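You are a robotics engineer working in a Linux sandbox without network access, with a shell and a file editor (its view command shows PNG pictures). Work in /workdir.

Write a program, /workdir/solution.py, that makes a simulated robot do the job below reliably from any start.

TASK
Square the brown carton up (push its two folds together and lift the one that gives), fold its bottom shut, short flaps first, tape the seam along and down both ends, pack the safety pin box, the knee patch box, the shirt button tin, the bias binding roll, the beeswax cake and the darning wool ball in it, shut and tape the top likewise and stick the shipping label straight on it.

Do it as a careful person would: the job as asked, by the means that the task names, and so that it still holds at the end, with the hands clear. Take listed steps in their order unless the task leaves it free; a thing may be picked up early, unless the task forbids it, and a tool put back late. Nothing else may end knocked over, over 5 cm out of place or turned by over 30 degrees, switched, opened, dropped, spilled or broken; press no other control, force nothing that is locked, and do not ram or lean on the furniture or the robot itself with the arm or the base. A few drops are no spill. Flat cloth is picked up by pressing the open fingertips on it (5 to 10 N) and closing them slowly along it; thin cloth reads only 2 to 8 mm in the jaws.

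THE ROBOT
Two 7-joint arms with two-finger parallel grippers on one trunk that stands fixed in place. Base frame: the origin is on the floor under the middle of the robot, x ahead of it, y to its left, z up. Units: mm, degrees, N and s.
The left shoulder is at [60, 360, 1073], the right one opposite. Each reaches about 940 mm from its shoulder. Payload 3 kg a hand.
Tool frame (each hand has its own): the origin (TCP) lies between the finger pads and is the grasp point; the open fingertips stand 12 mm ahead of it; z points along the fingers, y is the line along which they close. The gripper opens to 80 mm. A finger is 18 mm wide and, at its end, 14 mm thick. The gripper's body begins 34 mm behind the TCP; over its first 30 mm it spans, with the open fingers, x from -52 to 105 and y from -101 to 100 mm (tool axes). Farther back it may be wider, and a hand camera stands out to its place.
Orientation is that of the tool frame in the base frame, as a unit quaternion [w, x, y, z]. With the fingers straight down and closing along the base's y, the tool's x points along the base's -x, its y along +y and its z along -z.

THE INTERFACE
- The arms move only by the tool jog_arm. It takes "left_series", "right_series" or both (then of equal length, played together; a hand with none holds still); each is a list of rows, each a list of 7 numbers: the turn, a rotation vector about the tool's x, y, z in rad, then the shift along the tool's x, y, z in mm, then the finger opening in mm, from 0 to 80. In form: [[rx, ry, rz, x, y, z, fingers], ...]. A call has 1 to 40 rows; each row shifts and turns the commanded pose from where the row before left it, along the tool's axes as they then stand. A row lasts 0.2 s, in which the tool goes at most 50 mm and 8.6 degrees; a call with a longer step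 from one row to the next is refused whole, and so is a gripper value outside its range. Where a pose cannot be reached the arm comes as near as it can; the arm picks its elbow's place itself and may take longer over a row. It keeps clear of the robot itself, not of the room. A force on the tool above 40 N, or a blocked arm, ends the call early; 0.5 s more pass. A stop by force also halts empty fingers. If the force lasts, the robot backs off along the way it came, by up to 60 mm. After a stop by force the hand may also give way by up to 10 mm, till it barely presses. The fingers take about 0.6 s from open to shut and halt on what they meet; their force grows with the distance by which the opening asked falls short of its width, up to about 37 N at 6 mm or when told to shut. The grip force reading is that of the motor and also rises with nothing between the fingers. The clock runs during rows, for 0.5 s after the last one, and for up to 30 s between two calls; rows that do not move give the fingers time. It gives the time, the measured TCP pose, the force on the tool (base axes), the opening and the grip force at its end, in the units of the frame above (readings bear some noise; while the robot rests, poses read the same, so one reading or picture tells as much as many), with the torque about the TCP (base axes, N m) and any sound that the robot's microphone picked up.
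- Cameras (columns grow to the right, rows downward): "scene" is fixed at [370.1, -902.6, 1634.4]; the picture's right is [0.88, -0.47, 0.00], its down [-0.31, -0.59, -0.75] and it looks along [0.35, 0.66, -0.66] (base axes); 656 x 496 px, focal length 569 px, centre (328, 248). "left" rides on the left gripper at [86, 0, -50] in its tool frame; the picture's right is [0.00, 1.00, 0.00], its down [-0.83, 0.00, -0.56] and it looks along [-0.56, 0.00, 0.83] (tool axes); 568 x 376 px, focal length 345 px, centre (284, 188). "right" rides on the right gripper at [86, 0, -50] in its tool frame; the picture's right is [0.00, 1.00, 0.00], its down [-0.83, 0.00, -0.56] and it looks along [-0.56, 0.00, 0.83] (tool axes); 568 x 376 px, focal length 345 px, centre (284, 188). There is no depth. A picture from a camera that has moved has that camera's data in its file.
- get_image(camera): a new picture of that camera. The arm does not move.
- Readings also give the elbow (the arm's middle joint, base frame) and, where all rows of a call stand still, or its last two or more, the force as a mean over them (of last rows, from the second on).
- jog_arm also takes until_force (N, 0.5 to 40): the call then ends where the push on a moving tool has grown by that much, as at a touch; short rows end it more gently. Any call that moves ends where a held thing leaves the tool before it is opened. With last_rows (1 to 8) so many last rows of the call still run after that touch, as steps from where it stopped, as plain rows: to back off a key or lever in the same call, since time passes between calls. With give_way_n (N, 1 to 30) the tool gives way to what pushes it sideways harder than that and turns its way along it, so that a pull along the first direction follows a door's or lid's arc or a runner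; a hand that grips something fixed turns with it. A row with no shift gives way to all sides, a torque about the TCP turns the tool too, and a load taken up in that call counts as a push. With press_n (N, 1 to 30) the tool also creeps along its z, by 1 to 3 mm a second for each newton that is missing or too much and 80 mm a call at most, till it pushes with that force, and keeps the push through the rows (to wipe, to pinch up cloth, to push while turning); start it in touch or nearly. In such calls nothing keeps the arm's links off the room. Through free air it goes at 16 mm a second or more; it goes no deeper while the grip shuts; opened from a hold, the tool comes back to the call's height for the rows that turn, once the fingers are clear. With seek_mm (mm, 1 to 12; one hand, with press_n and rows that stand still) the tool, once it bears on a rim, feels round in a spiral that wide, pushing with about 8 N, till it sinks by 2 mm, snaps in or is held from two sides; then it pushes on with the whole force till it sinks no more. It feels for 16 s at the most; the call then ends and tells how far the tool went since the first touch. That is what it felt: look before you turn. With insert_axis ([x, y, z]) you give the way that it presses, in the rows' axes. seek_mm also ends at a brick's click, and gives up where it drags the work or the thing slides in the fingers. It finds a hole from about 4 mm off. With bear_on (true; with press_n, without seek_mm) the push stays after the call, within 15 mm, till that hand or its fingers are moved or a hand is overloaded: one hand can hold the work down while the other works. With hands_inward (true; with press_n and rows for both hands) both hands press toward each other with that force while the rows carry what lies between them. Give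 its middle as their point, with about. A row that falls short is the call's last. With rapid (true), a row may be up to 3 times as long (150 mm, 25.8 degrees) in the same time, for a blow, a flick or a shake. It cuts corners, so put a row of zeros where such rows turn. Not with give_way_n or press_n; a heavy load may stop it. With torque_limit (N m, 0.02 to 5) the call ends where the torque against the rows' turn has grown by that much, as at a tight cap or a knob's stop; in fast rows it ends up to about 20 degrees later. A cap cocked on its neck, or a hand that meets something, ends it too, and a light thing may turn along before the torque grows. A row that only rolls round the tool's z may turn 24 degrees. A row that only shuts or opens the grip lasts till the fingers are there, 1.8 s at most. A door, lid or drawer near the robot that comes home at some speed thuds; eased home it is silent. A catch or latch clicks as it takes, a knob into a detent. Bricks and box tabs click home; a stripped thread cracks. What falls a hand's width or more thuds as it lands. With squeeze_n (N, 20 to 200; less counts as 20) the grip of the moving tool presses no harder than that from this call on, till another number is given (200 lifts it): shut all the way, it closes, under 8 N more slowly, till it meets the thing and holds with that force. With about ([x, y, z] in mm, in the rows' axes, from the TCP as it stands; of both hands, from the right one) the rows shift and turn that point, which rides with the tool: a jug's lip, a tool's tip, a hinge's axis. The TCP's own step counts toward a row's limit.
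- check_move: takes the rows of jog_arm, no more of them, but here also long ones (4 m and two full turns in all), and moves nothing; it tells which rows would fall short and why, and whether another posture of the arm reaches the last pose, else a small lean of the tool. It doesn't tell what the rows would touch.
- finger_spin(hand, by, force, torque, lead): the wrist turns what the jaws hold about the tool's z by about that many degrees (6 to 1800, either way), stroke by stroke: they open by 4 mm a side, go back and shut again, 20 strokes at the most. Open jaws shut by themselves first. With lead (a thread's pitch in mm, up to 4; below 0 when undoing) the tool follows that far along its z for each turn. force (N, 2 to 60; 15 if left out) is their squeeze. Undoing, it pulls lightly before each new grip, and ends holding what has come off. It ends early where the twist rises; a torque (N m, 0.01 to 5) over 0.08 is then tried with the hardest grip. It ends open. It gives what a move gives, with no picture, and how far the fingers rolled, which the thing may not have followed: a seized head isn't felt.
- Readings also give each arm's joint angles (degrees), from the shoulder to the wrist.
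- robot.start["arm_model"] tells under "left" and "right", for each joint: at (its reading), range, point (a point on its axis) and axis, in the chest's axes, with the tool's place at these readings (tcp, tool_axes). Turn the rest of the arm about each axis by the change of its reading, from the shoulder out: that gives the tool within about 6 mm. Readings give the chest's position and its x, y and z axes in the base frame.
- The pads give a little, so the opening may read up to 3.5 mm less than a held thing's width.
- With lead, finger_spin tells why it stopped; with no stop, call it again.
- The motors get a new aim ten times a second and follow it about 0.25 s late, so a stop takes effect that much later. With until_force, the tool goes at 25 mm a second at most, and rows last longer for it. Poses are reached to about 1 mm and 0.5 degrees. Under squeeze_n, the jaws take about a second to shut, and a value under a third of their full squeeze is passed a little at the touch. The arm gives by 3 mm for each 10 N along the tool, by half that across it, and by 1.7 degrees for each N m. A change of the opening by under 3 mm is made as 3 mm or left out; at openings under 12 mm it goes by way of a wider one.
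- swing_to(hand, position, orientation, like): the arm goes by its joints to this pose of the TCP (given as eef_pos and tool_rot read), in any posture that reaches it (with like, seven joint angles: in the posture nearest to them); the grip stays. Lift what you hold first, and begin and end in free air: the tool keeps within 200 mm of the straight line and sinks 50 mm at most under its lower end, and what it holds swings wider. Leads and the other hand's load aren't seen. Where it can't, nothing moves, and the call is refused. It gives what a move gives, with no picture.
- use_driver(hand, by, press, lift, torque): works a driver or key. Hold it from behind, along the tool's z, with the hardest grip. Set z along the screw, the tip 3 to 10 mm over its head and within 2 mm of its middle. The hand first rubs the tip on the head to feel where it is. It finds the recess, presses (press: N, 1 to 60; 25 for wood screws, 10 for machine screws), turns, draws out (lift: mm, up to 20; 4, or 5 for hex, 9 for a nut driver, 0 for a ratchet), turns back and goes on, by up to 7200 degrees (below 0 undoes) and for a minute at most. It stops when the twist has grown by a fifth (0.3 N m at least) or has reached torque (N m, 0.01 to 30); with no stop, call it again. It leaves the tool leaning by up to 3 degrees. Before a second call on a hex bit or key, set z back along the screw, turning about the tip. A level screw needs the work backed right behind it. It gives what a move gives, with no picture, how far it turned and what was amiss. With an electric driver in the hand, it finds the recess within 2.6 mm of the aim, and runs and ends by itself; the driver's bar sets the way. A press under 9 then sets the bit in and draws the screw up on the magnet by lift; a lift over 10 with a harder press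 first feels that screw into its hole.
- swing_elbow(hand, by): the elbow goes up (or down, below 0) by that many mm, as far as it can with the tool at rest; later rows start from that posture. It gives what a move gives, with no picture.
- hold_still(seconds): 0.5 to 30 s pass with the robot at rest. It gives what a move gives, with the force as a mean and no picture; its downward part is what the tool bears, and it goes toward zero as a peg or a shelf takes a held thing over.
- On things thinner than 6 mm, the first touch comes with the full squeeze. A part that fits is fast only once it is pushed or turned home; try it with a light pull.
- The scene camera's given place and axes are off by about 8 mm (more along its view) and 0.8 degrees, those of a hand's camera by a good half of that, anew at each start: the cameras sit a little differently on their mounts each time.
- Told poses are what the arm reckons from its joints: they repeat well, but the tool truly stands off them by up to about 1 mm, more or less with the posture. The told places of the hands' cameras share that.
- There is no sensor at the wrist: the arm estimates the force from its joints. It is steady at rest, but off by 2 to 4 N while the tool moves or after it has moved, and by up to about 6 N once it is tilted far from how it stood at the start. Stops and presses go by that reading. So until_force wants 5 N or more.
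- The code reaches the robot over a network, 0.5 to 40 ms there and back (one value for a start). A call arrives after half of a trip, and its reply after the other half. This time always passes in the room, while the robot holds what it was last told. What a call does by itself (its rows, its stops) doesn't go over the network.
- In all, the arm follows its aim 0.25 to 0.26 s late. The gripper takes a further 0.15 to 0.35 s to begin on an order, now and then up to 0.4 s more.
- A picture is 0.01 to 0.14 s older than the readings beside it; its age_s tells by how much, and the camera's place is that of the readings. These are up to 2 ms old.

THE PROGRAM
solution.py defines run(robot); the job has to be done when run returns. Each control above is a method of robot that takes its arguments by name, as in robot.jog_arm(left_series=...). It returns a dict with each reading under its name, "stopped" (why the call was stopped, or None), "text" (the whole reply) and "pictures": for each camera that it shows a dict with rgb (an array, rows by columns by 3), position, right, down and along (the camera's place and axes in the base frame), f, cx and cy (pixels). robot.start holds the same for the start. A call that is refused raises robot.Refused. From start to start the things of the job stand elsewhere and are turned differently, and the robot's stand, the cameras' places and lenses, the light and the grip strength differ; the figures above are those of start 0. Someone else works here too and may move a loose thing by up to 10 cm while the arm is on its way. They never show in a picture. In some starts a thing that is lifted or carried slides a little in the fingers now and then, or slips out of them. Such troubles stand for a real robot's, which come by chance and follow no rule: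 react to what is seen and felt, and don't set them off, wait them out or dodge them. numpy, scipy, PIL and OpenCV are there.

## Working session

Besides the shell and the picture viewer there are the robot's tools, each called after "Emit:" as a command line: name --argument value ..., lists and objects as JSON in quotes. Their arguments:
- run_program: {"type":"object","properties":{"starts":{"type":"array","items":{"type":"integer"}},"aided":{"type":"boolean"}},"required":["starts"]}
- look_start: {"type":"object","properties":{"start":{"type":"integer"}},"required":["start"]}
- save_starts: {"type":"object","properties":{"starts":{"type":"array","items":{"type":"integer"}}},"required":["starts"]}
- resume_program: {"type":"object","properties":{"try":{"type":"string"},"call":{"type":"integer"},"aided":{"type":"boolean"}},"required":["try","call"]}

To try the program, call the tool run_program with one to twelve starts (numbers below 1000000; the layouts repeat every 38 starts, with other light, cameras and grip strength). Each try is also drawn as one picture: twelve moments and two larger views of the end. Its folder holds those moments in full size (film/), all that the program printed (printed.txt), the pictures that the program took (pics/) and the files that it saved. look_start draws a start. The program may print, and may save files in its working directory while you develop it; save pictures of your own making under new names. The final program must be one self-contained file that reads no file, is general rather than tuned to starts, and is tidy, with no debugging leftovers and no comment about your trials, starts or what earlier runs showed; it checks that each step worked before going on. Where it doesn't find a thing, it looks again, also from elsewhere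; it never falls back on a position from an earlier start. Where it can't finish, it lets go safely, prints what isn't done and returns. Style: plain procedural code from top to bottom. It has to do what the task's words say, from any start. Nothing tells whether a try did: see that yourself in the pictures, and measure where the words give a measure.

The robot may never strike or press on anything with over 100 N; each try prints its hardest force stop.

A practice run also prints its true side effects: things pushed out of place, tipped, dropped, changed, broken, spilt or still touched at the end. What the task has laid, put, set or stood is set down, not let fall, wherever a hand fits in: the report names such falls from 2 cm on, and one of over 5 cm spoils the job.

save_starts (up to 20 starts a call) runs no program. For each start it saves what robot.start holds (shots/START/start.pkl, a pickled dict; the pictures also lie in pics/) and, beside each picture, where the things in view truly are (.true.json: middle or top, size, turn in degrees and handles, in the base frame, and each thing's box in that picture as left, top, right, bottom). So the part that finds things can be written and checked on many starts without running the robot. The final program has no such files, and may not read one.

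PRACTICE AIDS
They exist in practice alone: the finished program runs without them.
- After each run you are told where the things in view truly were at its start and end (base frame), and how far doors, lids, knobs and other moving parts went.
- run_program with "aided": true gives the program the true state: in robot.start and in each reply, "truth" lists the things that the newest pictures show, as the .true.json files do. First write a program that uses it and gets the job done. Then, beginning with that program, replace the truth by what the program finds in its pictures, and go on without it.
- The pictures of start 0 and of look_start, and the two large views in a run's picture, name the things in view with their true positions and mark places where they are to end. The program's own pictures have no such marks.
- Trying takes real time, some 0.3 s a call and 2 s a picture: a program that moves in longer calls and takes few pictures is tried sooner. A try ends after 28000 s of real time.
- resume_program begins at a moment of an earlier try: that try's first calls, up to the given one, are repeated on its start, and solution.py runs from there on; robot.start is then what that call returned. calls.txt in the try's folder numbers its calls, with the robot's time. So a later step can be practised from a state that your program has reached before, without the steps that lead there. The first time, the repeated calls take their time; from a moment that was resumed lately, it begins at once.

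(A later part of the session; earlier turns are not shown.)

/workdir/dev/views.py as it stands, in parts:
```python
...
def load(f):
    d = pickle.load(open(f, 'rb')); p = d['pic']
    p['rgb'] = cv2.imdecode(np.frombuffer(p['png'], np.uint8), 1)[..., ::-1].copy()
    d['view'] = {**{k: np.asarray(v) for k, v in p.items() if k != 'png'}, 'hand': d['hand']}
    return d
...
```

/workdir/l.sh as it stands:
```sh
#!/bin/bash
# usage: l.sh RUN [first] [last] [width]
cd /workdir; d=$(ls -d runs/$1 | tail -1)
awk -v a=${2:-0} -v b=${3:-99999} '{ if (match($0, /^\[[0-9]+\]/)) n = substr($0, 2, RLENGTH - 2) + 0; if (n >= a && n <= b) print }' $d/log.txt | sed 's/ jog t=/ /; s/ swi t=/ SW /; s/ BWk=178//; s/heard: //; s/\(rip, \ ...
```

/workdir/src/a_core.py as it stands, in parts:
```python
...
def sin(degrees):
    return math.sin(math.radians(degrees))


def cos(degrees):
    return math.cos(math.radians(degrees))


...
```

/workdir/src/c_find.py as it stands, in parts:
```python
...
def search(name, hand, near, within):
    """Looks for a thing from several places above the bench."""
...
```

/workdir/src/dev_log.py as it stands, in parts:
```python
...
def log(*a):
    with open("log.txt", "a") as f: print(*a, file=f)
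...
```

```bash
cd /workdir && for s in 31 17 5; do echo "== $s"; ./l.sh "083_start$s" 0 999 200 | tail -17 | sed 's/run_tape://'; done
```

```text
== 31
[328] views_of_carton:661 photo right
   fit shut [ 600.8 -101.    -2.8] -> [ 596.2 -101.8   -0.8] shear 89.8 share 0.94 [91. 88. 91. 88.]
[329] take_gun:1039 SW 690 |l 598,-28,989.2 F=-2.5,0.6,14.5 g=35.2 |r 615,-485,1113.7 F=-1.6,0.3,0.6 g=80.0 q=-4,2,-9,110,0,68,-13
[330] has_moved:549 photo right
   find tape gun [ 6.606e+02 -4.681e+02 -4.000e-01] true ([660.0, -470.0, 909.0], 0.0)
[331] take_gun:1043 693 |l 598,-28,989.2 F=-2.0,0.0,14.2 g=35.2 |r 615,-485,958.6 F=1.1,-0.1,2.1 g=40.0
[332] take_gun:1044 695 |l 598,-28,989.2 F=-1.8,0.2,13.9 g=35.2 |r 615,-486,923.3 F=0.5,1.7,-1.3 g=40.0
[333] take_gun:1045 696 |l 598,-28,989.2 F=-2.0,0.4,14.1 g=35.2 |r 615,-487,923.9 F=0.8,2.1,-1.0 g=21.8
[334] take_gun:1048 698 |l 598,-28,989.2 F=-2.3,0.4,14.3 g=35.2 |r 616,-486,1143.6 F=0.4,0.2,-2.7 g=21.8 <tape [660, -469, 1128]/0/1>
[335] 1088 704 |l 598,-28,989.2 F=-1.5,-0.1,13.7 g=35.5 |r 578,-282,1202.0 F=0.3,1.9,-2.1 g=21.8 TIGHT r j5=-158
[336] 1089 705 |l 598,-28,989.2 F=-1.8,-0.4,13.9 g=35.5 |r 580,-244,1114.9 F=1.0,2.7,-1.9 g=21.8 TIGHT r j5=-155
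[337] press:1081 706 |l 598,-28,989.2 F=-2.1,0.3,14.4 g=35.5 |r 579,-233,1115.3 F=1.0,2.8,-2.5 g=21.8
[338] press:1081 707 |l 598,-28,989.2 F=-1.7,0.3,13.8 g=35.5 |r 580,-229,1115.1 F=1.8,1.9,-1.7 g=21.8
[339] press:1081 708 |l 598,-28,989.2 F=-2.2,0.6,14.3 g=35.5 |r 580,-226,1115.2 F=2.2,-1.8,-0.6 g=21.8
[340] press:1081 709 |l 598,-28,989.2 F=-2.1,0.5,14.2 g=35.5 |r 580,-225,1115.4 F=2.1,-2.0,-1.2 g=21.8
[341] 1092 712 |l 598,-28,989.2 F=-1.3,0.0,13.5 g=35.5 |r 580,-216,1175.0 F=-0.5,2.3,-2.2 g=21.8
TROUBLE the tape did not take on the right wall ['do:1382', 'tape_top:1355', 'tape_seam:1139', '1093']
== 17
[94] views_of_carton:660 SW 208 |l 606,63,1068.1 F=1.8,-0.2,13.8 g=34.1 |r 485,-168,1253.7 F=-0.2,-0.8,0.3 g=80.0 q=22,-22,0,117,5,76,-28
[95] views_of_carton:661 photo right
   fit bottom up [617.6  -9.9   4.6] -> [601.7 -10.6  10.1] shear 90.4 share 0.88 [88. 88. 85. 88.]
[96] take_gun:1039 SW 210 |l 606,63,1068.0 F=1.3,0.2,14.5 g=34.1 |r 675,-380,1113.0 F=-1.3,0.7,0.9 g=80.0 q=-1,10,-1,99,0,71,7
[97] has_moved:549 photo right
   find tape gun [ 722.3 -368.    -9.6] true ([723.0, -371.0, 909.0], -9.0)
[98] take_gun:1043 212 |l 606,63,1068.0 F=1.5,-0.4,14.2 g=34.1 |r 675,-378,958.4 F=-2.1,-1.0,0.2 g=40.0
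[99] take_gun:1044 214 |l 606,63,1067.9 F=1.4,-0.2,14.4 g=34.1 |r 674,-379,923.4 F=-1.2,1.0,3.5 g=40.0
[100] take_gun:1045 215 |l 606,63,1067.9 F=1.1,-0.1,14.6 g=34.1 |r 674,-379,923.5 F=-0.7,1.4,3.7 g=22.0
[101] take_gun:1048 217 |l 606,63,1067.9 F=0.6,0.1,14.6 g=34.1 |r 674,-378,1143.4 F=-2.0,1.3,-3.3 g=22.0 <tape [723, -370, 1128]/-10/1>
[102] 1088 223 |l 606,63,1067.9 F=1.4,0.0,14.3 g=34.4 |r 619,-191,1274.8 F=-2.4,2.8,-4.8 g=22.0 TIGHT r j5=-159
[103] 1089 225 |l 606,63,1067.9 F=1.6,-0.3,14.4 g=34.4 |r 612,-153,1187.5 F=-2.4,1.9,-2.7 g=22.0 TIGHT r j5=-158
[104] press:1081 226 |l 606,63,1067.9 F=0.8,-0.3,15.2 g=34.4 |r 610,-143,1188.2 F=-0.8,1.3,-3.6 g=22.0 TIGHT r j5=-156
[105] press:1081 227 |l 606,63,1067.9 F=1.0,0.2,14.7 g=34.4 |r 610,-139,1188.0 F=-0.5,0.3,-2.5 g=22.0 TIGHT r j5=-155
[106] press:1081 228 |l 606,63,1067.9 F=0.8,0.6,14.7 g=34.4 |r 609,-137,1188.3 F=-0.8,-2.6,-2.8 g=22.0
[107] 1092 231 |l 606,63,1067.9 F=0.5,1.3,14.7 g=34.4 |r 609,-130,1246.9 F=-1.1,-0.5,-3.2 g=22.0
TROUBLE the tape did not take on the right wall ['do:1382', 'tape_bottom:1309', 'tape_seam:1139', '1093']
== 5
[101] bear_down:898 206 |l 601,5,1063.0 F=1.7,-2.7,13.6 g=35.9
[102] take_gun:1039 SW 210 |l 601,5,1063.0 F=1.2,-1.1,13.0 g=35.9 |r 639,-291,1113.4 F=0.4,-1.6,2.0 g=50.4 q=4,5,3,106,-0,69,-176
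[103] has_moved:549 photo right
   find tape gun [ 570.9 -164.5  123.7] true ([685.0, -481.0, 1129.0], 1.0)
[104] take_gun:1039 SW 213 |l 601,5,1063.0 F=1.0,-1.5,13.0 g=35.9 |r 611,-192,1113.7 F=2.0,-1.3,0.9 g=50.4 q=11,3,6,108,-0,69,-106
[105] has_moved:549 photo right
   find tape gun [ 647.2  -94.6 -117.6] true ([685.0, -481.0, 1129.0], 1.0)
[105] take_gun:1039 swing_to REFUSED it found no way there; nothing moved
[105] take_gun:1039 swing_to REFUSED it found no way there; nothing moved
[105] take_gun:1039 swing_to REFUSED it found no way there; nothing moved
[105] take_gun:1039 swing_to REFUSED it found no way there; nothing moved
[106] take_gun:1039 SW 218 |l 601,5,1063.0 F=0.5,-1.3,13.5 g=35.9 |r 591,-200,1230.1 F=1.2,-1.4,2.0 g=50.4 q=11,-1,6,96,0,85,17
[106] take_gun:1039 swing_to REFUSED it found no way there; nothing moved
[106] take_gun:1039 swing_to REFUSED it found no way there; nothing moved
[106] take_gun:1039 swing_to REFUSED it found no way there; nothing moved
[106] take_gun:1039 swing_to REFUSED it found no way there; nothing moved
TROUBLE the arm found no way to a pose ['do:1382', 'tape_bottom:1309', 'tape_seam:1137', 'take_gun:1039', 'swing:296']
```

```bash
cd /workdir && cat > dev/taping.py <<'EOF'
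import sys, glob, re, numpy as np, math
# prints roller positions relative to the true carton, per call, for the tapings of a run
for d in sorted(glob.glob(f'/workdir/runs/{sys.argv[1]}_start*')):
    C = None; out = []; base = None; fit = None
    for l in open(d + '/log.txt'):
        m = re.search(r' C\[(-?\d+), (-?\d+), (\d+)\]/(-?\d+)', l)
        if m:
            x, y, z, yaw = map(float, m.groups()); yaw += 90; u = np.array([math.cos(math.radians(yaw)), math.sin(math.radians(yaw))]); C = np.array([x, y]) + u * (77 if z > 990 else -77); v = np.array([-u[1], u[0]])
        m = re.search(r'fit (bottom up|shut) .*-> \[ *(\S+) +(\S+) +(\S+) *\]', l)
        if m: fit = np.array([float(g) for g in m.groups()[1:]])
        if 'run_tape' in l or 'press:' in l:
            m = re.search(r'\|r (-?\d+),(-?\d+),(\S+) F=(\S+),(\S+),(\S+) g=(\S+)', l)
            if not m or ' swi ' in l: continue
            p = np.array([float(g) for g in m.groups()]); n = len(out)
            if n == 0: print('\n' + d[-8:], 'fit error across/along', np.round([(fit[:2] - C) @ u, (fit[:2] - C) @ v]), end=': ')
            if n == 1: base = p[3:6]
            out.append(1)
            if base is not None:
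                F = p[3:6] - base; print(f"{'P' if 'press:' in l else ''}{(p[:2] - C) @ v:.0f},{p[2]:.0f}({F[:2] @ v:.0f},{F[2]:.0f}){'g' if p[6] > 22.9 else ''}{'r' * l.count('rip')}{'S' * l.count('snap')}", end=' ')
        elif 'put_gun_back' in l or l.startswith('===='): out = []; base = None
EOF
python3 dev/taping.py 083 | cut -c1-520
```

```text
3_start0 fit error across/along [2. 1.]: -141,1188(0,0) P-129,1188(0,0) P-126,1188(0,-0) P-123,1188(-3,2) P-121,1189(-2,1) P-119,1189(-5,0) -109,1250(-2,4)rr P-96,1251(-4,10) -75,1251(-1,10)r 238,1190(2,8)rrrrrr 295,1088(2,4) 314,1078(1,1) P311,1082(6,0)r P302,1087(6,0)r P288,1090(7,-0)r 298,1089(-0,1) 298,1090(2,0) 273,1275(1,-0)S -132,1303(1,2) 
3_start0 fit error across/along [-0. -3.]: -145,1115(0,0) P-133,1115(-0,1) P-129,1116(-1,-1) P-126,1116(-3,-0) P-124,1115(-4,-1) P-123,1116(-5,-0) -114,1175(0,1)r P-101,1176(-0,5)r P-102,1176(-0,6) P-102,1176(-1,10) -82,1176(-3,12)r -81,1176(-1,13) 232,1115(-2,6)rrrrr 290,1014(-2,6)r 308,1006(2,7) P304,1009(7,7) P301,1017(13,8)g P301,1016(10,10)g P301,1016(7,8)g P299,1021(21,12)g P299,1020(12,10)g P300,1020(9,12)g P300,1019(9,12)g 305,1014(-2,0)r 303,1015(-3,-0) 278,1200(-0,-2) 
_start11 fit error across/along [-0.  1.]: -142,1188(0,0) P-130,1188(-1,0) P-128,1189(-4,0) P-126,1188(-3,0) P-125,1188(-5,1) -117,1249(-0,3)rr P-100,1249(1,6) P-100,1249(1,6) P-101,1248(1,7) P-101,1248(0,9) -80,1248(0,12)r -79,1248(1,10) 228,1188(0,9)rrrrr 286,1086(1,4)r 307,1078(5,7) P305,1081(8,9) P300,1089(15,12)g P300,1089(11,12)g P301,1088(9,12)g P301,1088(8,11)g P297,1093(23,15)g P297,1092(16,15)g P297,1092(11,12)g P299,1091(9,11)g P299,1091(7,11)g 307,1086(2,-1)r 281,1273(1,-0)S -124,1300(1,-0) 
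_start11 fit error across/along [-2. -4.]: -146,1116(0,0) P-134,1116(2,1) P-131,1116(-0,1) P-128,1116(-3,1) P-126,1116(-3,-0)r P-124,1116(-4,-0) P-123,1116(-5,-1) -112,1175(-1,2)r P-99,1175(-1,0) P-99,1174(-2,4)r P-100,1174(-2,8) -79,1174(-3,8)r -79,1174(-2,9) 234,1114(-1,7)rrrrrr 292,1013(-0,6) 309,1004(6,7) P309,1009(11,8) P309,1008(9,8) P310,1008(9,8)r P309,1004(7,2) P299,1010(5,0)r P299,1010(6,1) P286,1012(5,1)rrS P286,1012(5,2) 294,1013(-0,2) 267,1199(0,2)S -137,1226(0,1) 
_start16 fit error across/along [0. 1.]: -142,1189(0,0) P-131,1189(0,0) P-128,1189(-1,0) P-125,1188(-4,-1) P-123,1188(-5,-1) -114,1249(-1,3)rrr P-100,1250(-1,7) -79,1250(-1,8)r 234,1191(0,6)rrrrrr 291,1088(1,5)r 291,1088(2,4) 312,1080(6,3)r P311,1080(11,-1) P311,1080(8,-1) P303,1086(6,-1)r P288,1088(4,-1)r P289,1088(6,0) 297,1089(0,-0) 295,1090(1,-1) 271,1275(0,-1)S -135,1302(2,0) 
_start16 fit error across/along [-1. -4.]: -146,1115(0,0) P-135,1115(0,-1) P-131,1116(-0,-0) P-127,1116(-2,0)r P-125,1115(-3,0) P-124,1115(-4,1) P-123,1115(-5,0) -112,1175(-0,0)rrS P-100,1175(-0,2) P-100,1175(-0,6)r P-100,1175(-0,6) P-100,1175(-0,8) -78,1175(-0,8)r 234,1114(0,8)rrrrrr 292,1012(-0,5)r 308,1003(5,5) P305,1008(7,6) P301,1015(11,10)g P301,1014(8,9)g P297,1019(18,12)g P298,1018(11,10)g P298,1018(9,10)g P299,1018(8,10)g 306,1012(0,-1)gr 305,1013(1,-1)g 280,1198(1,0)gS -124,1225(1,-0) 
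_start17 fit error across/along [-1.  1.]: -141,1188(0,0) P-131,1188(-1,-1) P-127,1188(-2,0) P-125,1188(-5,-0) -118,1247(-3,-0) 
3_start2 fit error across/along [1. 2.]: -140,1188(0,0) P-129,1188(-0,-1) P-126,1188(-2,-1) P-123,1188(-3,-0) P-123,1188(-5,-2) -114,1247(-6,1)rr P-102,1251(-5,8) -78,1253(-1,10)r -77,1252(-1,10) 235,1190(-1,7)rrrrrr 293,1087(-0,3)r 313,1078(4,5) P311,1082(12,7) P311,1082(10,8) P313,1077(9,-3)r P312,1077(8,-0) P304,1084(6,-2)r P289,1087(3,0)r P289,1087(6,1) 298,1087(-1,-1) 272,1274(0,0)S -133,1302(1,0) 
3_start2 fit error across/along [-1. -0.]: -143,1116(0,0) P-132,1116(0,-1) P-127,1115(-1,-0) P-125,1116(-6,0)r -115,1175(-1,-1)rS P-103,1175(-1,1)r P-103,1175(-1,5) P-103,1175(-1,8) -82,1175(-2,10)r -82,1175(-1,12) 231,1115(0,8)rrrrr 289,1012(-2,4)r 306,1004(3,8) P304,1007(9,6) P304,1006(7,6) P301,1015(16,10)g P301,1014(11,8)g P302,1014(8,9)g P297,1019(20,14)g P297,1018(13,12)g P298,1018(10,12)g P298,1018(7,11)g 306,1012(-0,-2)g 279,1199(0,-3)gS -125,1226(-1,-2) 
_start22 fit error across/along [ 1. -2.]: -143,1189(0,0) P-132,1189(1,-1) P-129,1189(-1,-2) P-126,1189(-3,-1) P-124,1189(-3,-1) P-123,1189(-4,-0) P-121,1189(-5,-2) -111,1249(1,2)rr P-98,1249(-1,5)r P-98,1249(-0,9) -76,1249(-0,6)r 236,1189(0,8)rrrrrr 294,1088(3,6) 312,1076(-1,1)r P308,1080(6,1) P299,1086(5,1)r P286,1089(3,-2)r P285,1089(4,-2) P284,1089(5,-1) P285,1089(5,-1) P285,1090(6,-1) 293,1088(0,-1) 293,1088(1,0) 268,1274(0,-0)S -136,1301(1,1) 
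_start22 fit error across/along [-0. -2.]: -143,1115(0,0) P-132,1116(-1,2) P-129,1116(-0,1) P-125,1116(-3,1) P-123,1116(-5,0)r -114,1174(-0,2)rr P-102,1175(-0,1) P-101,1175(-1,6)r P-101,1175(-0,9) -81,1175(-3,9)r -81,1175(-2,12) 232,1115(-2,10)rrrrr 291,1013(2,8)r 306,1005(3,7) P304,1008(7,10) P301,1015(16,11)g P300,1015(11,10)g P301,1015(8,8)g P296,1021(22,15)g P296,1020(14,15)g P296,1019(10,14)g P297,1019(7,13)g 303,1013(-2,1)gr 302,1014(-0,0)g 277,1199(0,-0)S -129,1226(-0,3) 
3_start3 fit error across/along [-0.  3.]: -140,1189(0,0) P-129,1189(-0,1) P-126,1189(-4,-0) P-125,1189(-4,-0) P-124,1189(-5,-1) -115,1248(-2,2)rrr P-101,1251(-0,8) -80,1251(-1,9)r 233,1190(1,8)rrrrr 291,1088(1,5)r 311,1080(4,6) P305,1084(6,7) P301,1090(12,10)g P302,1090(9,10)g P302,1090(9,10)g P302,1090(7,9)g P298,1095(21,13)g P298,1094(14,11)g P300,1094(9,11)g P300,1093(7,10)g 307,1090(1,1)gr 306,1090(1,-0)g 280,1275(1,0) 
_start31 fit error across/along [1. 1.]: -142,1188(0,0) P-130,1188(-1,-0) P-126,1187(-2,-0) P-124,1188(-4,-1) P-123,1188(-4,-0) P-123,1187(-5,-0) -113,1248(-1,3)rrr P-100,1249(-1,7) P-100,1249(-1,9) -79,1249(-1,8)r -78,1249(-0,6) 235,1188(3,6)rrrrrr 292,1085(1,5) 291,1085(0,6) 310,1076(3,0) P309,1079(9,1)r P300,1085(7,1)r P286,1087(4,-0)r P285,1088(6,0) 294,1086(-1,-1) 269,1273(2,-0)S -137,1301(3,-0) 
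_start31 fit error across/along [ 0. -1.]: -144,1115(0,0) P-133,1115(0,-1) P-129,1115(-1,0) P-126,1115(-4,1) P-125,1115(-5,1) -116,1175(-0,-0) 
_start33 fit error across/along [1. 2.]: -140,1188(0,0) P-128,1189(0,0) P-125,1188(-2,1) P-123,1188(-4,1) P-122,1188(-5,0) -113,1248(-2,5)rrr P-98,1250(-3,8) -77,1250(-1,9)r 234,1189(0,7)rrrrr 292,1088(-2,7)r 311,1077(1,1)r P311,1080(7,3) P301,1086(8,-0)r P288,1089(6,2)r 296,1089(-1,0) 295,1089(-0,1) 270,1274(-1,-0)S -135,1302(1,0) 
_start33 fit error across/along [ 0. -1.]: -144,1116(0,0) P-132,1116(-0,-1) P-129,1116(-1,0) P-126,1116(-3,1) P-124,1116(-4,-1)r P-123,1116(-5,-0) P-122,1116(-5,-0) -112,1175(2,-1)r P-100,1176(1,-1) P-100,1174(1,5)r P-100,1174(1,8) -79,1174(0,9)r 234,1113(1,6)rrrrrr 292,1012(1,5)r 291,1011(2,6) 291,1011(2,5) 308,1003(6,4) P307,1007(12,7) P307,1006(10,8) P308,1006(8,8) P300,1014(10,8)g P299,1014(8,8)g P297,1019(18,12)g P298,1018(11,12)g P297,1018(9,12)g P297,1017(8,12)g 305,1012(2,1)g 304,1013(1,1)g 280,1199(1,0)S -
3_start5 fit error across/along [ 1. -0.]: 
3_start9 fit error across/along [-1. -0.]: -143,1188(0,0) P-132,1189(0,0) P-128,1189(-1,1) P-126,1189(-4,1) P-125,1188(-4,0) P-123,1188(-5,1) -115,1248(-3,6)rr P-101,1252(-1,10) -80,1252(-1,10)r 233,1190(-0,9)rrrrrr 291,1087(2,5)r 312,1080(6,5) P311,1079(12,1)r P311,1079(10,0) P311,1079(7,0) P301,1085(4,1)r P302,1086(5,2) P287,1088(3,2)r P287,1088(5,2) 295,1089(-2,2) 270,1275(-1,2)S -134,1302(1,1) 
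3_start9 fit error across/along [-1. -1.]: -143,1116(0,0) P-132,1115(-0,-1) P-128,1116(-0,-1) P-124,1116(-3,0) P-123,1116(-4,-1)r P-122,1116(-5,-0) P-121,1116(-4,0) P-121,1116(-5,-0) -110,1177(-4,3)rrrS P-96,1179(-2,8) -75,1179(-0,8)r 238,1118(-0,6)rrrrrr 295,1016(-1,3)r 314,1006(3,0) P313,1009(8,-0)r P303,1014(6,-2)r P289,1017(4,-2)rrS P289,1017(6,-1) 297,1017(0,-1) 272,1202(1,-0)S -134,1230(0,-1) 
```

```bash
cd /workdir && cat dev/views.py; for s in 2 11 33 22; do ls runs/083_start$s/views | tail -2; done; python3 - <<'EOF'
import pickle, glob, cv2, numpy as np
rows=[]
for s in (2,11,33):
    fs=sorted(glob.glob(f'runs/083_start{s}/views/*.pkl'))[-2:]
    ims=[cv2.imdecode(np.frombuffer(pickle.load(open(f,'rb'))['pic']['png'],np.uint8),1)[70:290,140:430] for f in fs]
    rows.append(np.hstack([cv2.resize(i,None,fx=2,fy=2,interpolation=cv2.INTER_CUBIC) for i in ims]))
cv2.imwrite('/tmp/m.png',np.vstack(rows))
EOF
```

```text
import pickle, glob, sys, cv2, numpy as np
def load(f):
    d = pickle.load(open(f, 'rb')); p = d['pic']
    p['rgb'] = cv2.imdecode(np.frombuffer(p['png'], np.uint8), 1)[..., ::-1].copy()
    d['view'] = {**{k: np.asarray(v) for k, v in p.items() if k != 'png'}, 'hand': d['hand']}
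    return d
def sheet(ims, cols=3, scale=1.0, path='/tmp/m.png'):
    h, w = int(376 * scale), int(568 * scale)
    ims = [cv2.resize(i, (w, h), interpolation=cv2.INTER_AREA) for i in ims]
    ims += [np.zeros_like(ims[0])] * (-len(ims) % cols)
    cv2.imwrite(path, np.vstack([np.hstack(ims[i:i + cols]) for i in range(0, len(ims), cols)])[..., ::-1])
if __name__ == '__main__':
    run = glob.glob(f'/workdir/runs/{sys.argv[1]}*')[0]; want = [int(v) for v in sys.argv[4:]]
    ds = [load(f) for f in sorted(glob.glob(run + '/views/*.pkl')) if not want or int(f[-7:-4]) in want]
    sheet([cv2.putText(d['view']['rgb'].copy(), str(d['n']), (5, 25), 0, .8, (255, 0, 255), 2) for d in ds], int(sys.argv[2]), float(sys.argv[3]))
400.pkl
401.pkl
401.pkl
402.pkl
408.pkl
409.pkl
401.pkl
402.pkl
```

View /tmp/m.png

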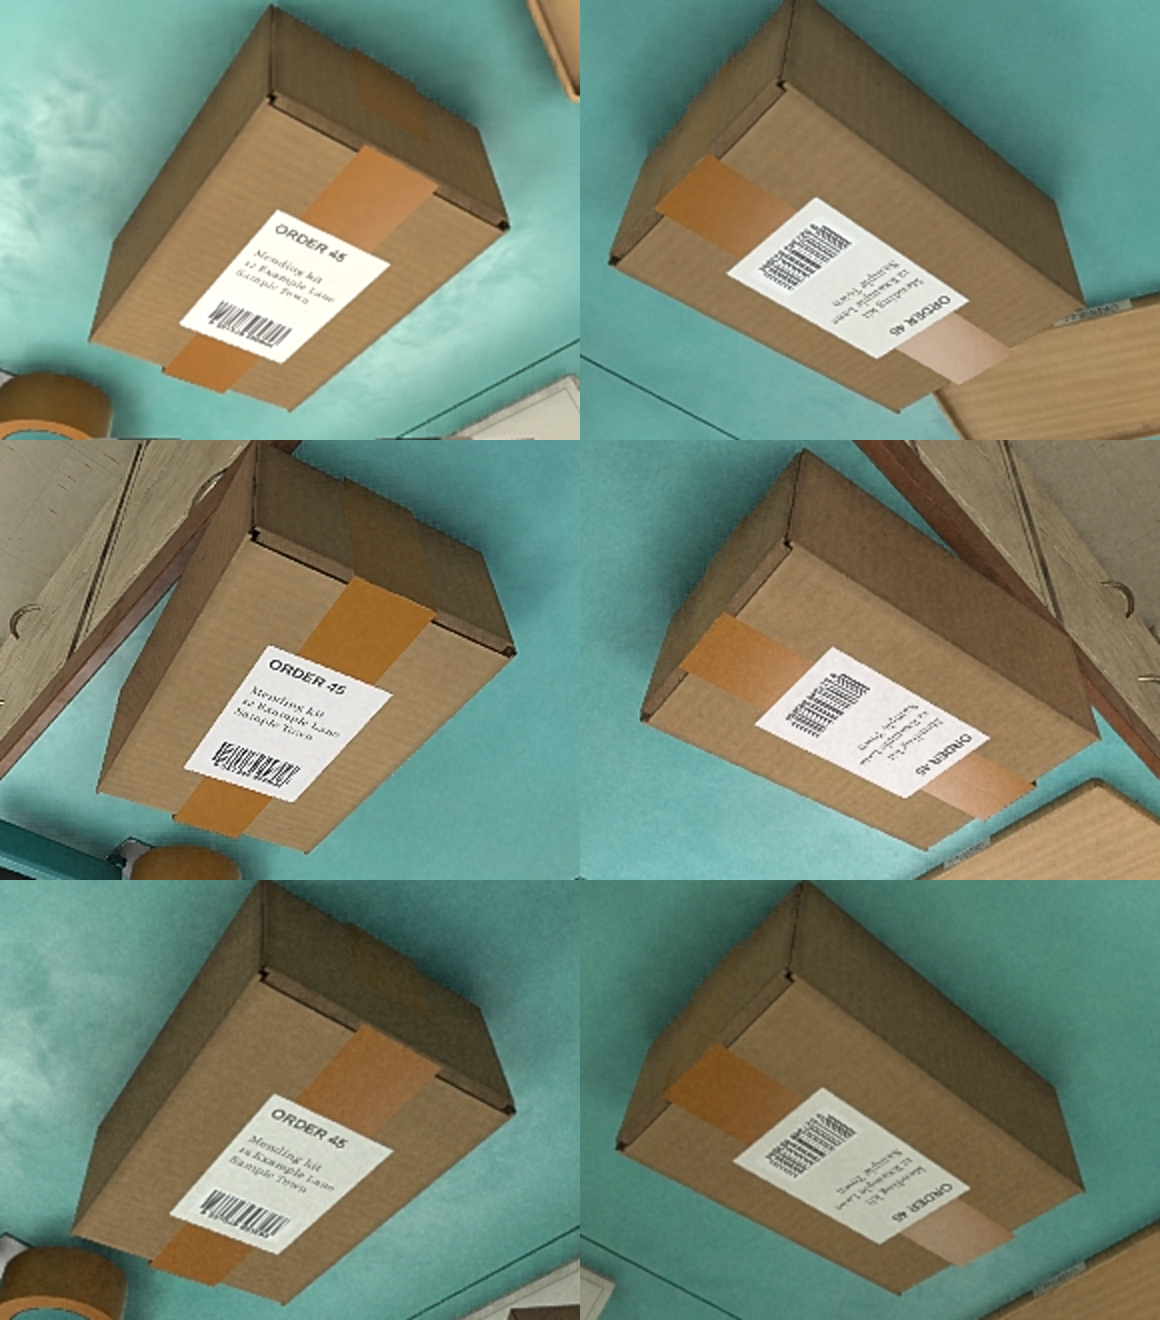

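```bash
cd /workdir && ./l.sh 083_start5 94 101 230 | sed 's/|l [^|<]*//'; echo; ./l.sh 083_start24 28 999 200 | tail -14; for s in 9 16 22 2; do echo "== $s"; ./l.sh 083_start$s 0 999 200 | awk '/==== 14/{f=1} f' | grep -E "label|TROUBLE" | head -$([ $s = 22 -o $s = 2 ] && echo 22 || echo 11) | sed 's/|l [^|<]*//; s/C\[[^<]*//'; done
```

```text
[94] run_tape:1088 199 |r 596,-302,1268.6 F=-2.8,0.7,1.4 g=0.0 <thud, thud> <stopped in row 25 (right hand): the held thing left the tool> C[516, -81, 1001]/-85/90 BBFk=84 FBF=87 
[95] after_dropping_gun:1126 202 |r 600,-430,1250.5 F=-1.6,-0.9,0.4 g=50.4 C[516, -81, 1001]/-85/90 BBFk=84 
[96] bear_down:898 203 
[97] bear_down:898 203 
[98] bear_down:898 204 
[99] bear_down:898 205 
[100] bear_down:898 205 
[101] bear_down:898 206 

   find darning wool ball [621.5 330.2   0. ] true ([621.0, 331.0, 901.0], 150.0)
==== 1 squaring the carton up call 28 cpu 8 [701.1 -72.   15.9]
[29] square_up:795 SW 60 |r 758,-272,1063.5 F=-1.5,0.8,0.2 g=80.0 q=8,28,1,80,-7,71,-95 C[680, 0, 882]/-74/0 
[30] square_up:796 SW 62 |l 644,129,1061.0 F=-1.6,1.0,-0.3 g=80.0 q=18,12,2,106,7,58,-58
[31] square_up:797 photo left
[32] square_up:797 photo right
   fit flat [701.1 -72.   15.9] -> [701.6 -72.8  16.1] shear 1.5 share 0.99 [ 0.  2. -0. -1.]
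[33] push_folds:781 64 |l 644,126,930.6 F=0.3,-0.9,-1.2 g=40.0 |r 758,-270,933.0 F=-0.4,-0.2,-0.2 g=40.0 C[680, 0, 882]/-74/0 
[34] push_folds:782 66 |l 644,125,893.3 F=-1.0,0.2,-1.1 g=40.0 |r 758,-267,894.1 F=-0.1,-0.6,1.3 g=40.0
[35] push_folds:783 68 |l 648,115,894.2 F=-2.0,5.2,-1.4 g=40.0 |r 755,-258,904.0 F=1.6,-5.4,-1.2 g=40.0 C[680, -1, 885]/-74/2 
[36] push_folds:784 69 |l 649,114,894.4 F=-7.0,16.5,1.3 g=40.0 |r 754,-259,904.5 F=5.6,-16.9,-0.3 g=40.0 C[681, -1, 885]/-74/2 
[37] push_folds:785 72 |l 647,117,894.2 F=-2.8,5.1,-1.2 g=40.0 |r 754,-253,937.1 F=1.1,-5.6,-0.6 g=40.0 C[679, 2, 894]/-74/6 
[38] push_folds:786 76 |l 664,72,893.3 F=-1.6,-0.6,-2.1 g=40.0 |r 761,-280,1014.6 F=-1.2,-0.8,0.4 g=40.0 <stopped in row 15 (left hand): the force on the tool passed its limit at 43 N (the readings ar
TROUBLE a move was stopped: stopped in row 15 (left hand): the force on the tool passed its limit at 43 N (the readings are from after the stop); the commanded pose is now the measured one ['do:1382',
== 9
==== 14 labelling call 380 cpu 41 [593.5 -13.5   6.7]
[386] take_label:1248 SW 824 |r 505,-599,1130.9 F=0.8,1.1,-1.6 g=50.0 q=-24,-19,-4,137,-3,43,-175
   find label [ 505.1 -598.9  -30.1] true ([506.0, -598.0, 955.0], -120.0)
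[388] take_label:1255 SW 831 |r 430,-555,1085.8 F=-0.6,-0.4,1.0 g=50.0 q=-37,-34,-1,158,67,44,22
[389] take_label:1256 833 |r 434,-558,969.6 F=-2.7,2.5,0.9 g=35.9
[390] take_label:1257 834 |r 461,-573,962.3 F=-1.2,2.2,1.6 g=35.9
[391] take_label:1258 836 |r 460,-573,969.0 F=-4.7,4.2,18.8 g=5.5 <shipping [507, -598, 961]/-120/0>
[400] take_label:1248 SW 854 |r 505,-600,1131.0 F=-0.5,1.0,-0.5 g=30.0 q=-24,-19,-4,137,-3,43,-176
   find label [ 504.9 -598.8  -30.2] true ([506.0, -598.0, 955.0], -120.0)
[402] take_label:1255 SW 861 |r 430,-555,1085.1 F=-1.4,-0.8,1.0 g=30.0 q=-37,-34,-1,159,68,43,22
[403] take_label:1256 863 |r 434,-557,969.7 F=-2.5,0.0,-0.4 g=36.1
== 16
==== 14 labelling call 373 cpu 39 [593.1 -16.2   6.7]
[379] take_label:1248 SW 790 |r 585,-605,1130.6 F=1.2,-0.6,-2.1 g=49.9 q=58,33,-101,114,54,73,96
   find label [ 584.6 -606.8   24.5] true ([585.0, -606.0, 955.0], -65.0)
[381] take_label:1255 SW 794 |r 506,-642,1084.6 F=0.8,0.8,-3.5 g=49.9 q=-45,10,-3,108,43,93,-6
[382] take_label:1256 796 |r 510,-640,969.6 F=0.6,0.2,-3.4 g=35.9
[383] take_label:1257 797 |r 538,-628,962.5 F=0.4,0.1,-3.9 g=35.9
[384] take_label:1258 799 |r 538,-628,970.9 F=-3.5,2.4,15.4 g=3.7 <shipping [587, -605, 963]/-65/0>
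[393] take_label:1248 SW 820 |r 585,-607,1130.0 F=1.2,0.6,-1.5 g=30.4 q=57,33,-101,114,54,73,96
   find label [ 584.6 -606.7   24.5] true ([585.0, -606.0, 955.0], -65.0)
[395] take_label:1255 SW 824 |r 505,-644,1085.2 F=2.0,1.3,-4.1 g=30.4 q=-44,10,-4,108,43,93,-6
[396] take_label:1256 826 |r 510,-641,969.5 F=1.6,0.5,-2.6 g=36.3
== 22
==== 14 labelling call 369 cpu 35 [ 5.947e+02 -9.270e+01 -2.000e-01]
[375] take_label:1248 SW 779 |r 511,-639,1130.2 F=-0.7,-0.2,-0.2 g=50.0 q=-28,-15,-5,132,4,43,-194
   find label [ 509.2 -638.2  -21.1] true ([510.0, -637.0, 955.0], -111.0)
[377] take_label:1255 SW 785 |r 428,-608,1085.2 F=1.1,-0.3,-1.0 g=50.0 q=-49,-23,0,148,62,58,12
[378] take_label:1256 787 |r 434,-609,968.9 F=0.1,-2.0,-2.0 g=36.0
[379] take_label:1257 789 |r 462,-619,962.5 F=1.0,-1.3,-0.9 g=36.0
[380] take_label:1258 790 |r 464,-620,973.0 F=5.0,1.2,23.2 g=1.8 <shipping [513, -638, 965]/-111/0>
[381] take_label:1260 791 |r 463,-620,976.6 F=3.2,-0.6,1.6 g=0.5 <shipping [507, -636, 974]/-111/37>
[382] take_label:1261 793 |r 447,-614,1005.6 F=0.7,0.3,-3.1 g=0.5
[383] take_label:1262 795 |r 456,-618,1155.9 F=-0.1,-3.4,-2.7 g=0.5
[384] stick_label:1275 SW 797 |r 593,-152,1134.9 F=0.5,-1.3,1.3 g=0.5 q=4,22,1,88,49,109,-15
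[385] stick_label:1276 798 |r 594,-113,1094.4 F=-0.3,0.2,1.4 g=0.5
[386] stick_label:1277 802 |r 595,-135,1009.3 F=-0.8,-0.4,1.6 g=0.5
[387] stick_label:1278 SW 806 
[388] stick_label:1279 808 
[389] stick_label:1280 810 
[390] stick_label:1281 812 |r 594,-135,1009.1 F=0.7,-0.5,2.9 g=16.5
[391] stick_label:1282 814 |r 594,-167,1009.2 F=0.1,-0.6,1.0 g=16.5
[392] stick_label:1283 817 |r 512,-342,1146.6 F=0.7,-2.8,1.2 g=16.5
[393] stick_label:1284 826 
[394] stick_label:1284 831 
[395] stick_label:1285 833 
== 2
==== 14 labelling call 371 cpu 39 [594.2 -10.9   8. ]
[377] take_label:1248 SW 800 |r 485,-510,1130.6 F=-0.6,0.4,2.2 g=50.0 q=19,-36,-37,144,-21,48,-184
   find label [ 485.1 -509.2   -0. ] true ([484.0, -510.0, 955.0], -90.0)
[379] take_label:1255 SW 807 |r 398,-509,1084.5 F=-1.3,0.1,0.0 g=50.0 q=-44,-32,-2,154,54,72,6
[380] take_label:1256 808 |r 404,-509,969.3 F=1.0,3.5,0.8 g=35.9
[381] take_label:1257 810 |r 434,-510,962.8 F=0.0,0.1,1.6 g=35.9
[382] take_label:1258 812 |r 436,-510,972.3 F=1.8,3.5,27.4 g=1.9 <shipping [486, -510, 965]/-90/0>
[383] take_label:1260 813 |r 435,-510,975.6 F=-0.9,2.3,3.5 g=0.4 <shipping [484, -510, 967]/-90/1>
[384] take_label:1261 814 |r 419,-510,1005.1 F=-0.4,1.9,-1.0 g=0.4
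[385] take_label:1262 816 |r 428,-510,1155.6 F=-0.9,2.1,-0.7 g=0.4
[386] stick_label:1275 SW 819 |r 601,-75,1134.6 F=-1.2,-2.0,0.3 g=0.4 q=12,30,-0,76,50,112,-12
[387] stick_label:1276 821 |r 596,-35,1094.7 F=0.1,-1.4,-1.9 g=0.4
[388] stick_label:1277 825 |r 599,-57,1009.4 F=2.5,-0.4,-0.9 g=0.4 <pin [632, -13, 894]/7/0> <patch [563, -22, 896]/-173/0> <button [632, -13, 917]/4/0> <binding [564, -22, 923
[389] stick_label:1278 SW 828 
[390] stick_label:1279 830 
[391] stick_label:1280 831 
[392] stick_label:1281 833 |r 598,-57,1009.3 F=0.9,0.2,-0.7 g=16.3
[393] stick_label:1282 835 |r 602,-89,1009.5 F=0.5,-0.4,1.1 g=16.3 <shipping [594, -20, 975]/7/0>
[394] stick_label:1283 839 |r 546,-272,1145.2 F=-0.5,0.8,-2.1 g=16.3
[395] stick_label:1284 848 
[396] stick_label:1284 854 
[397] stick_label:1285 855 
```

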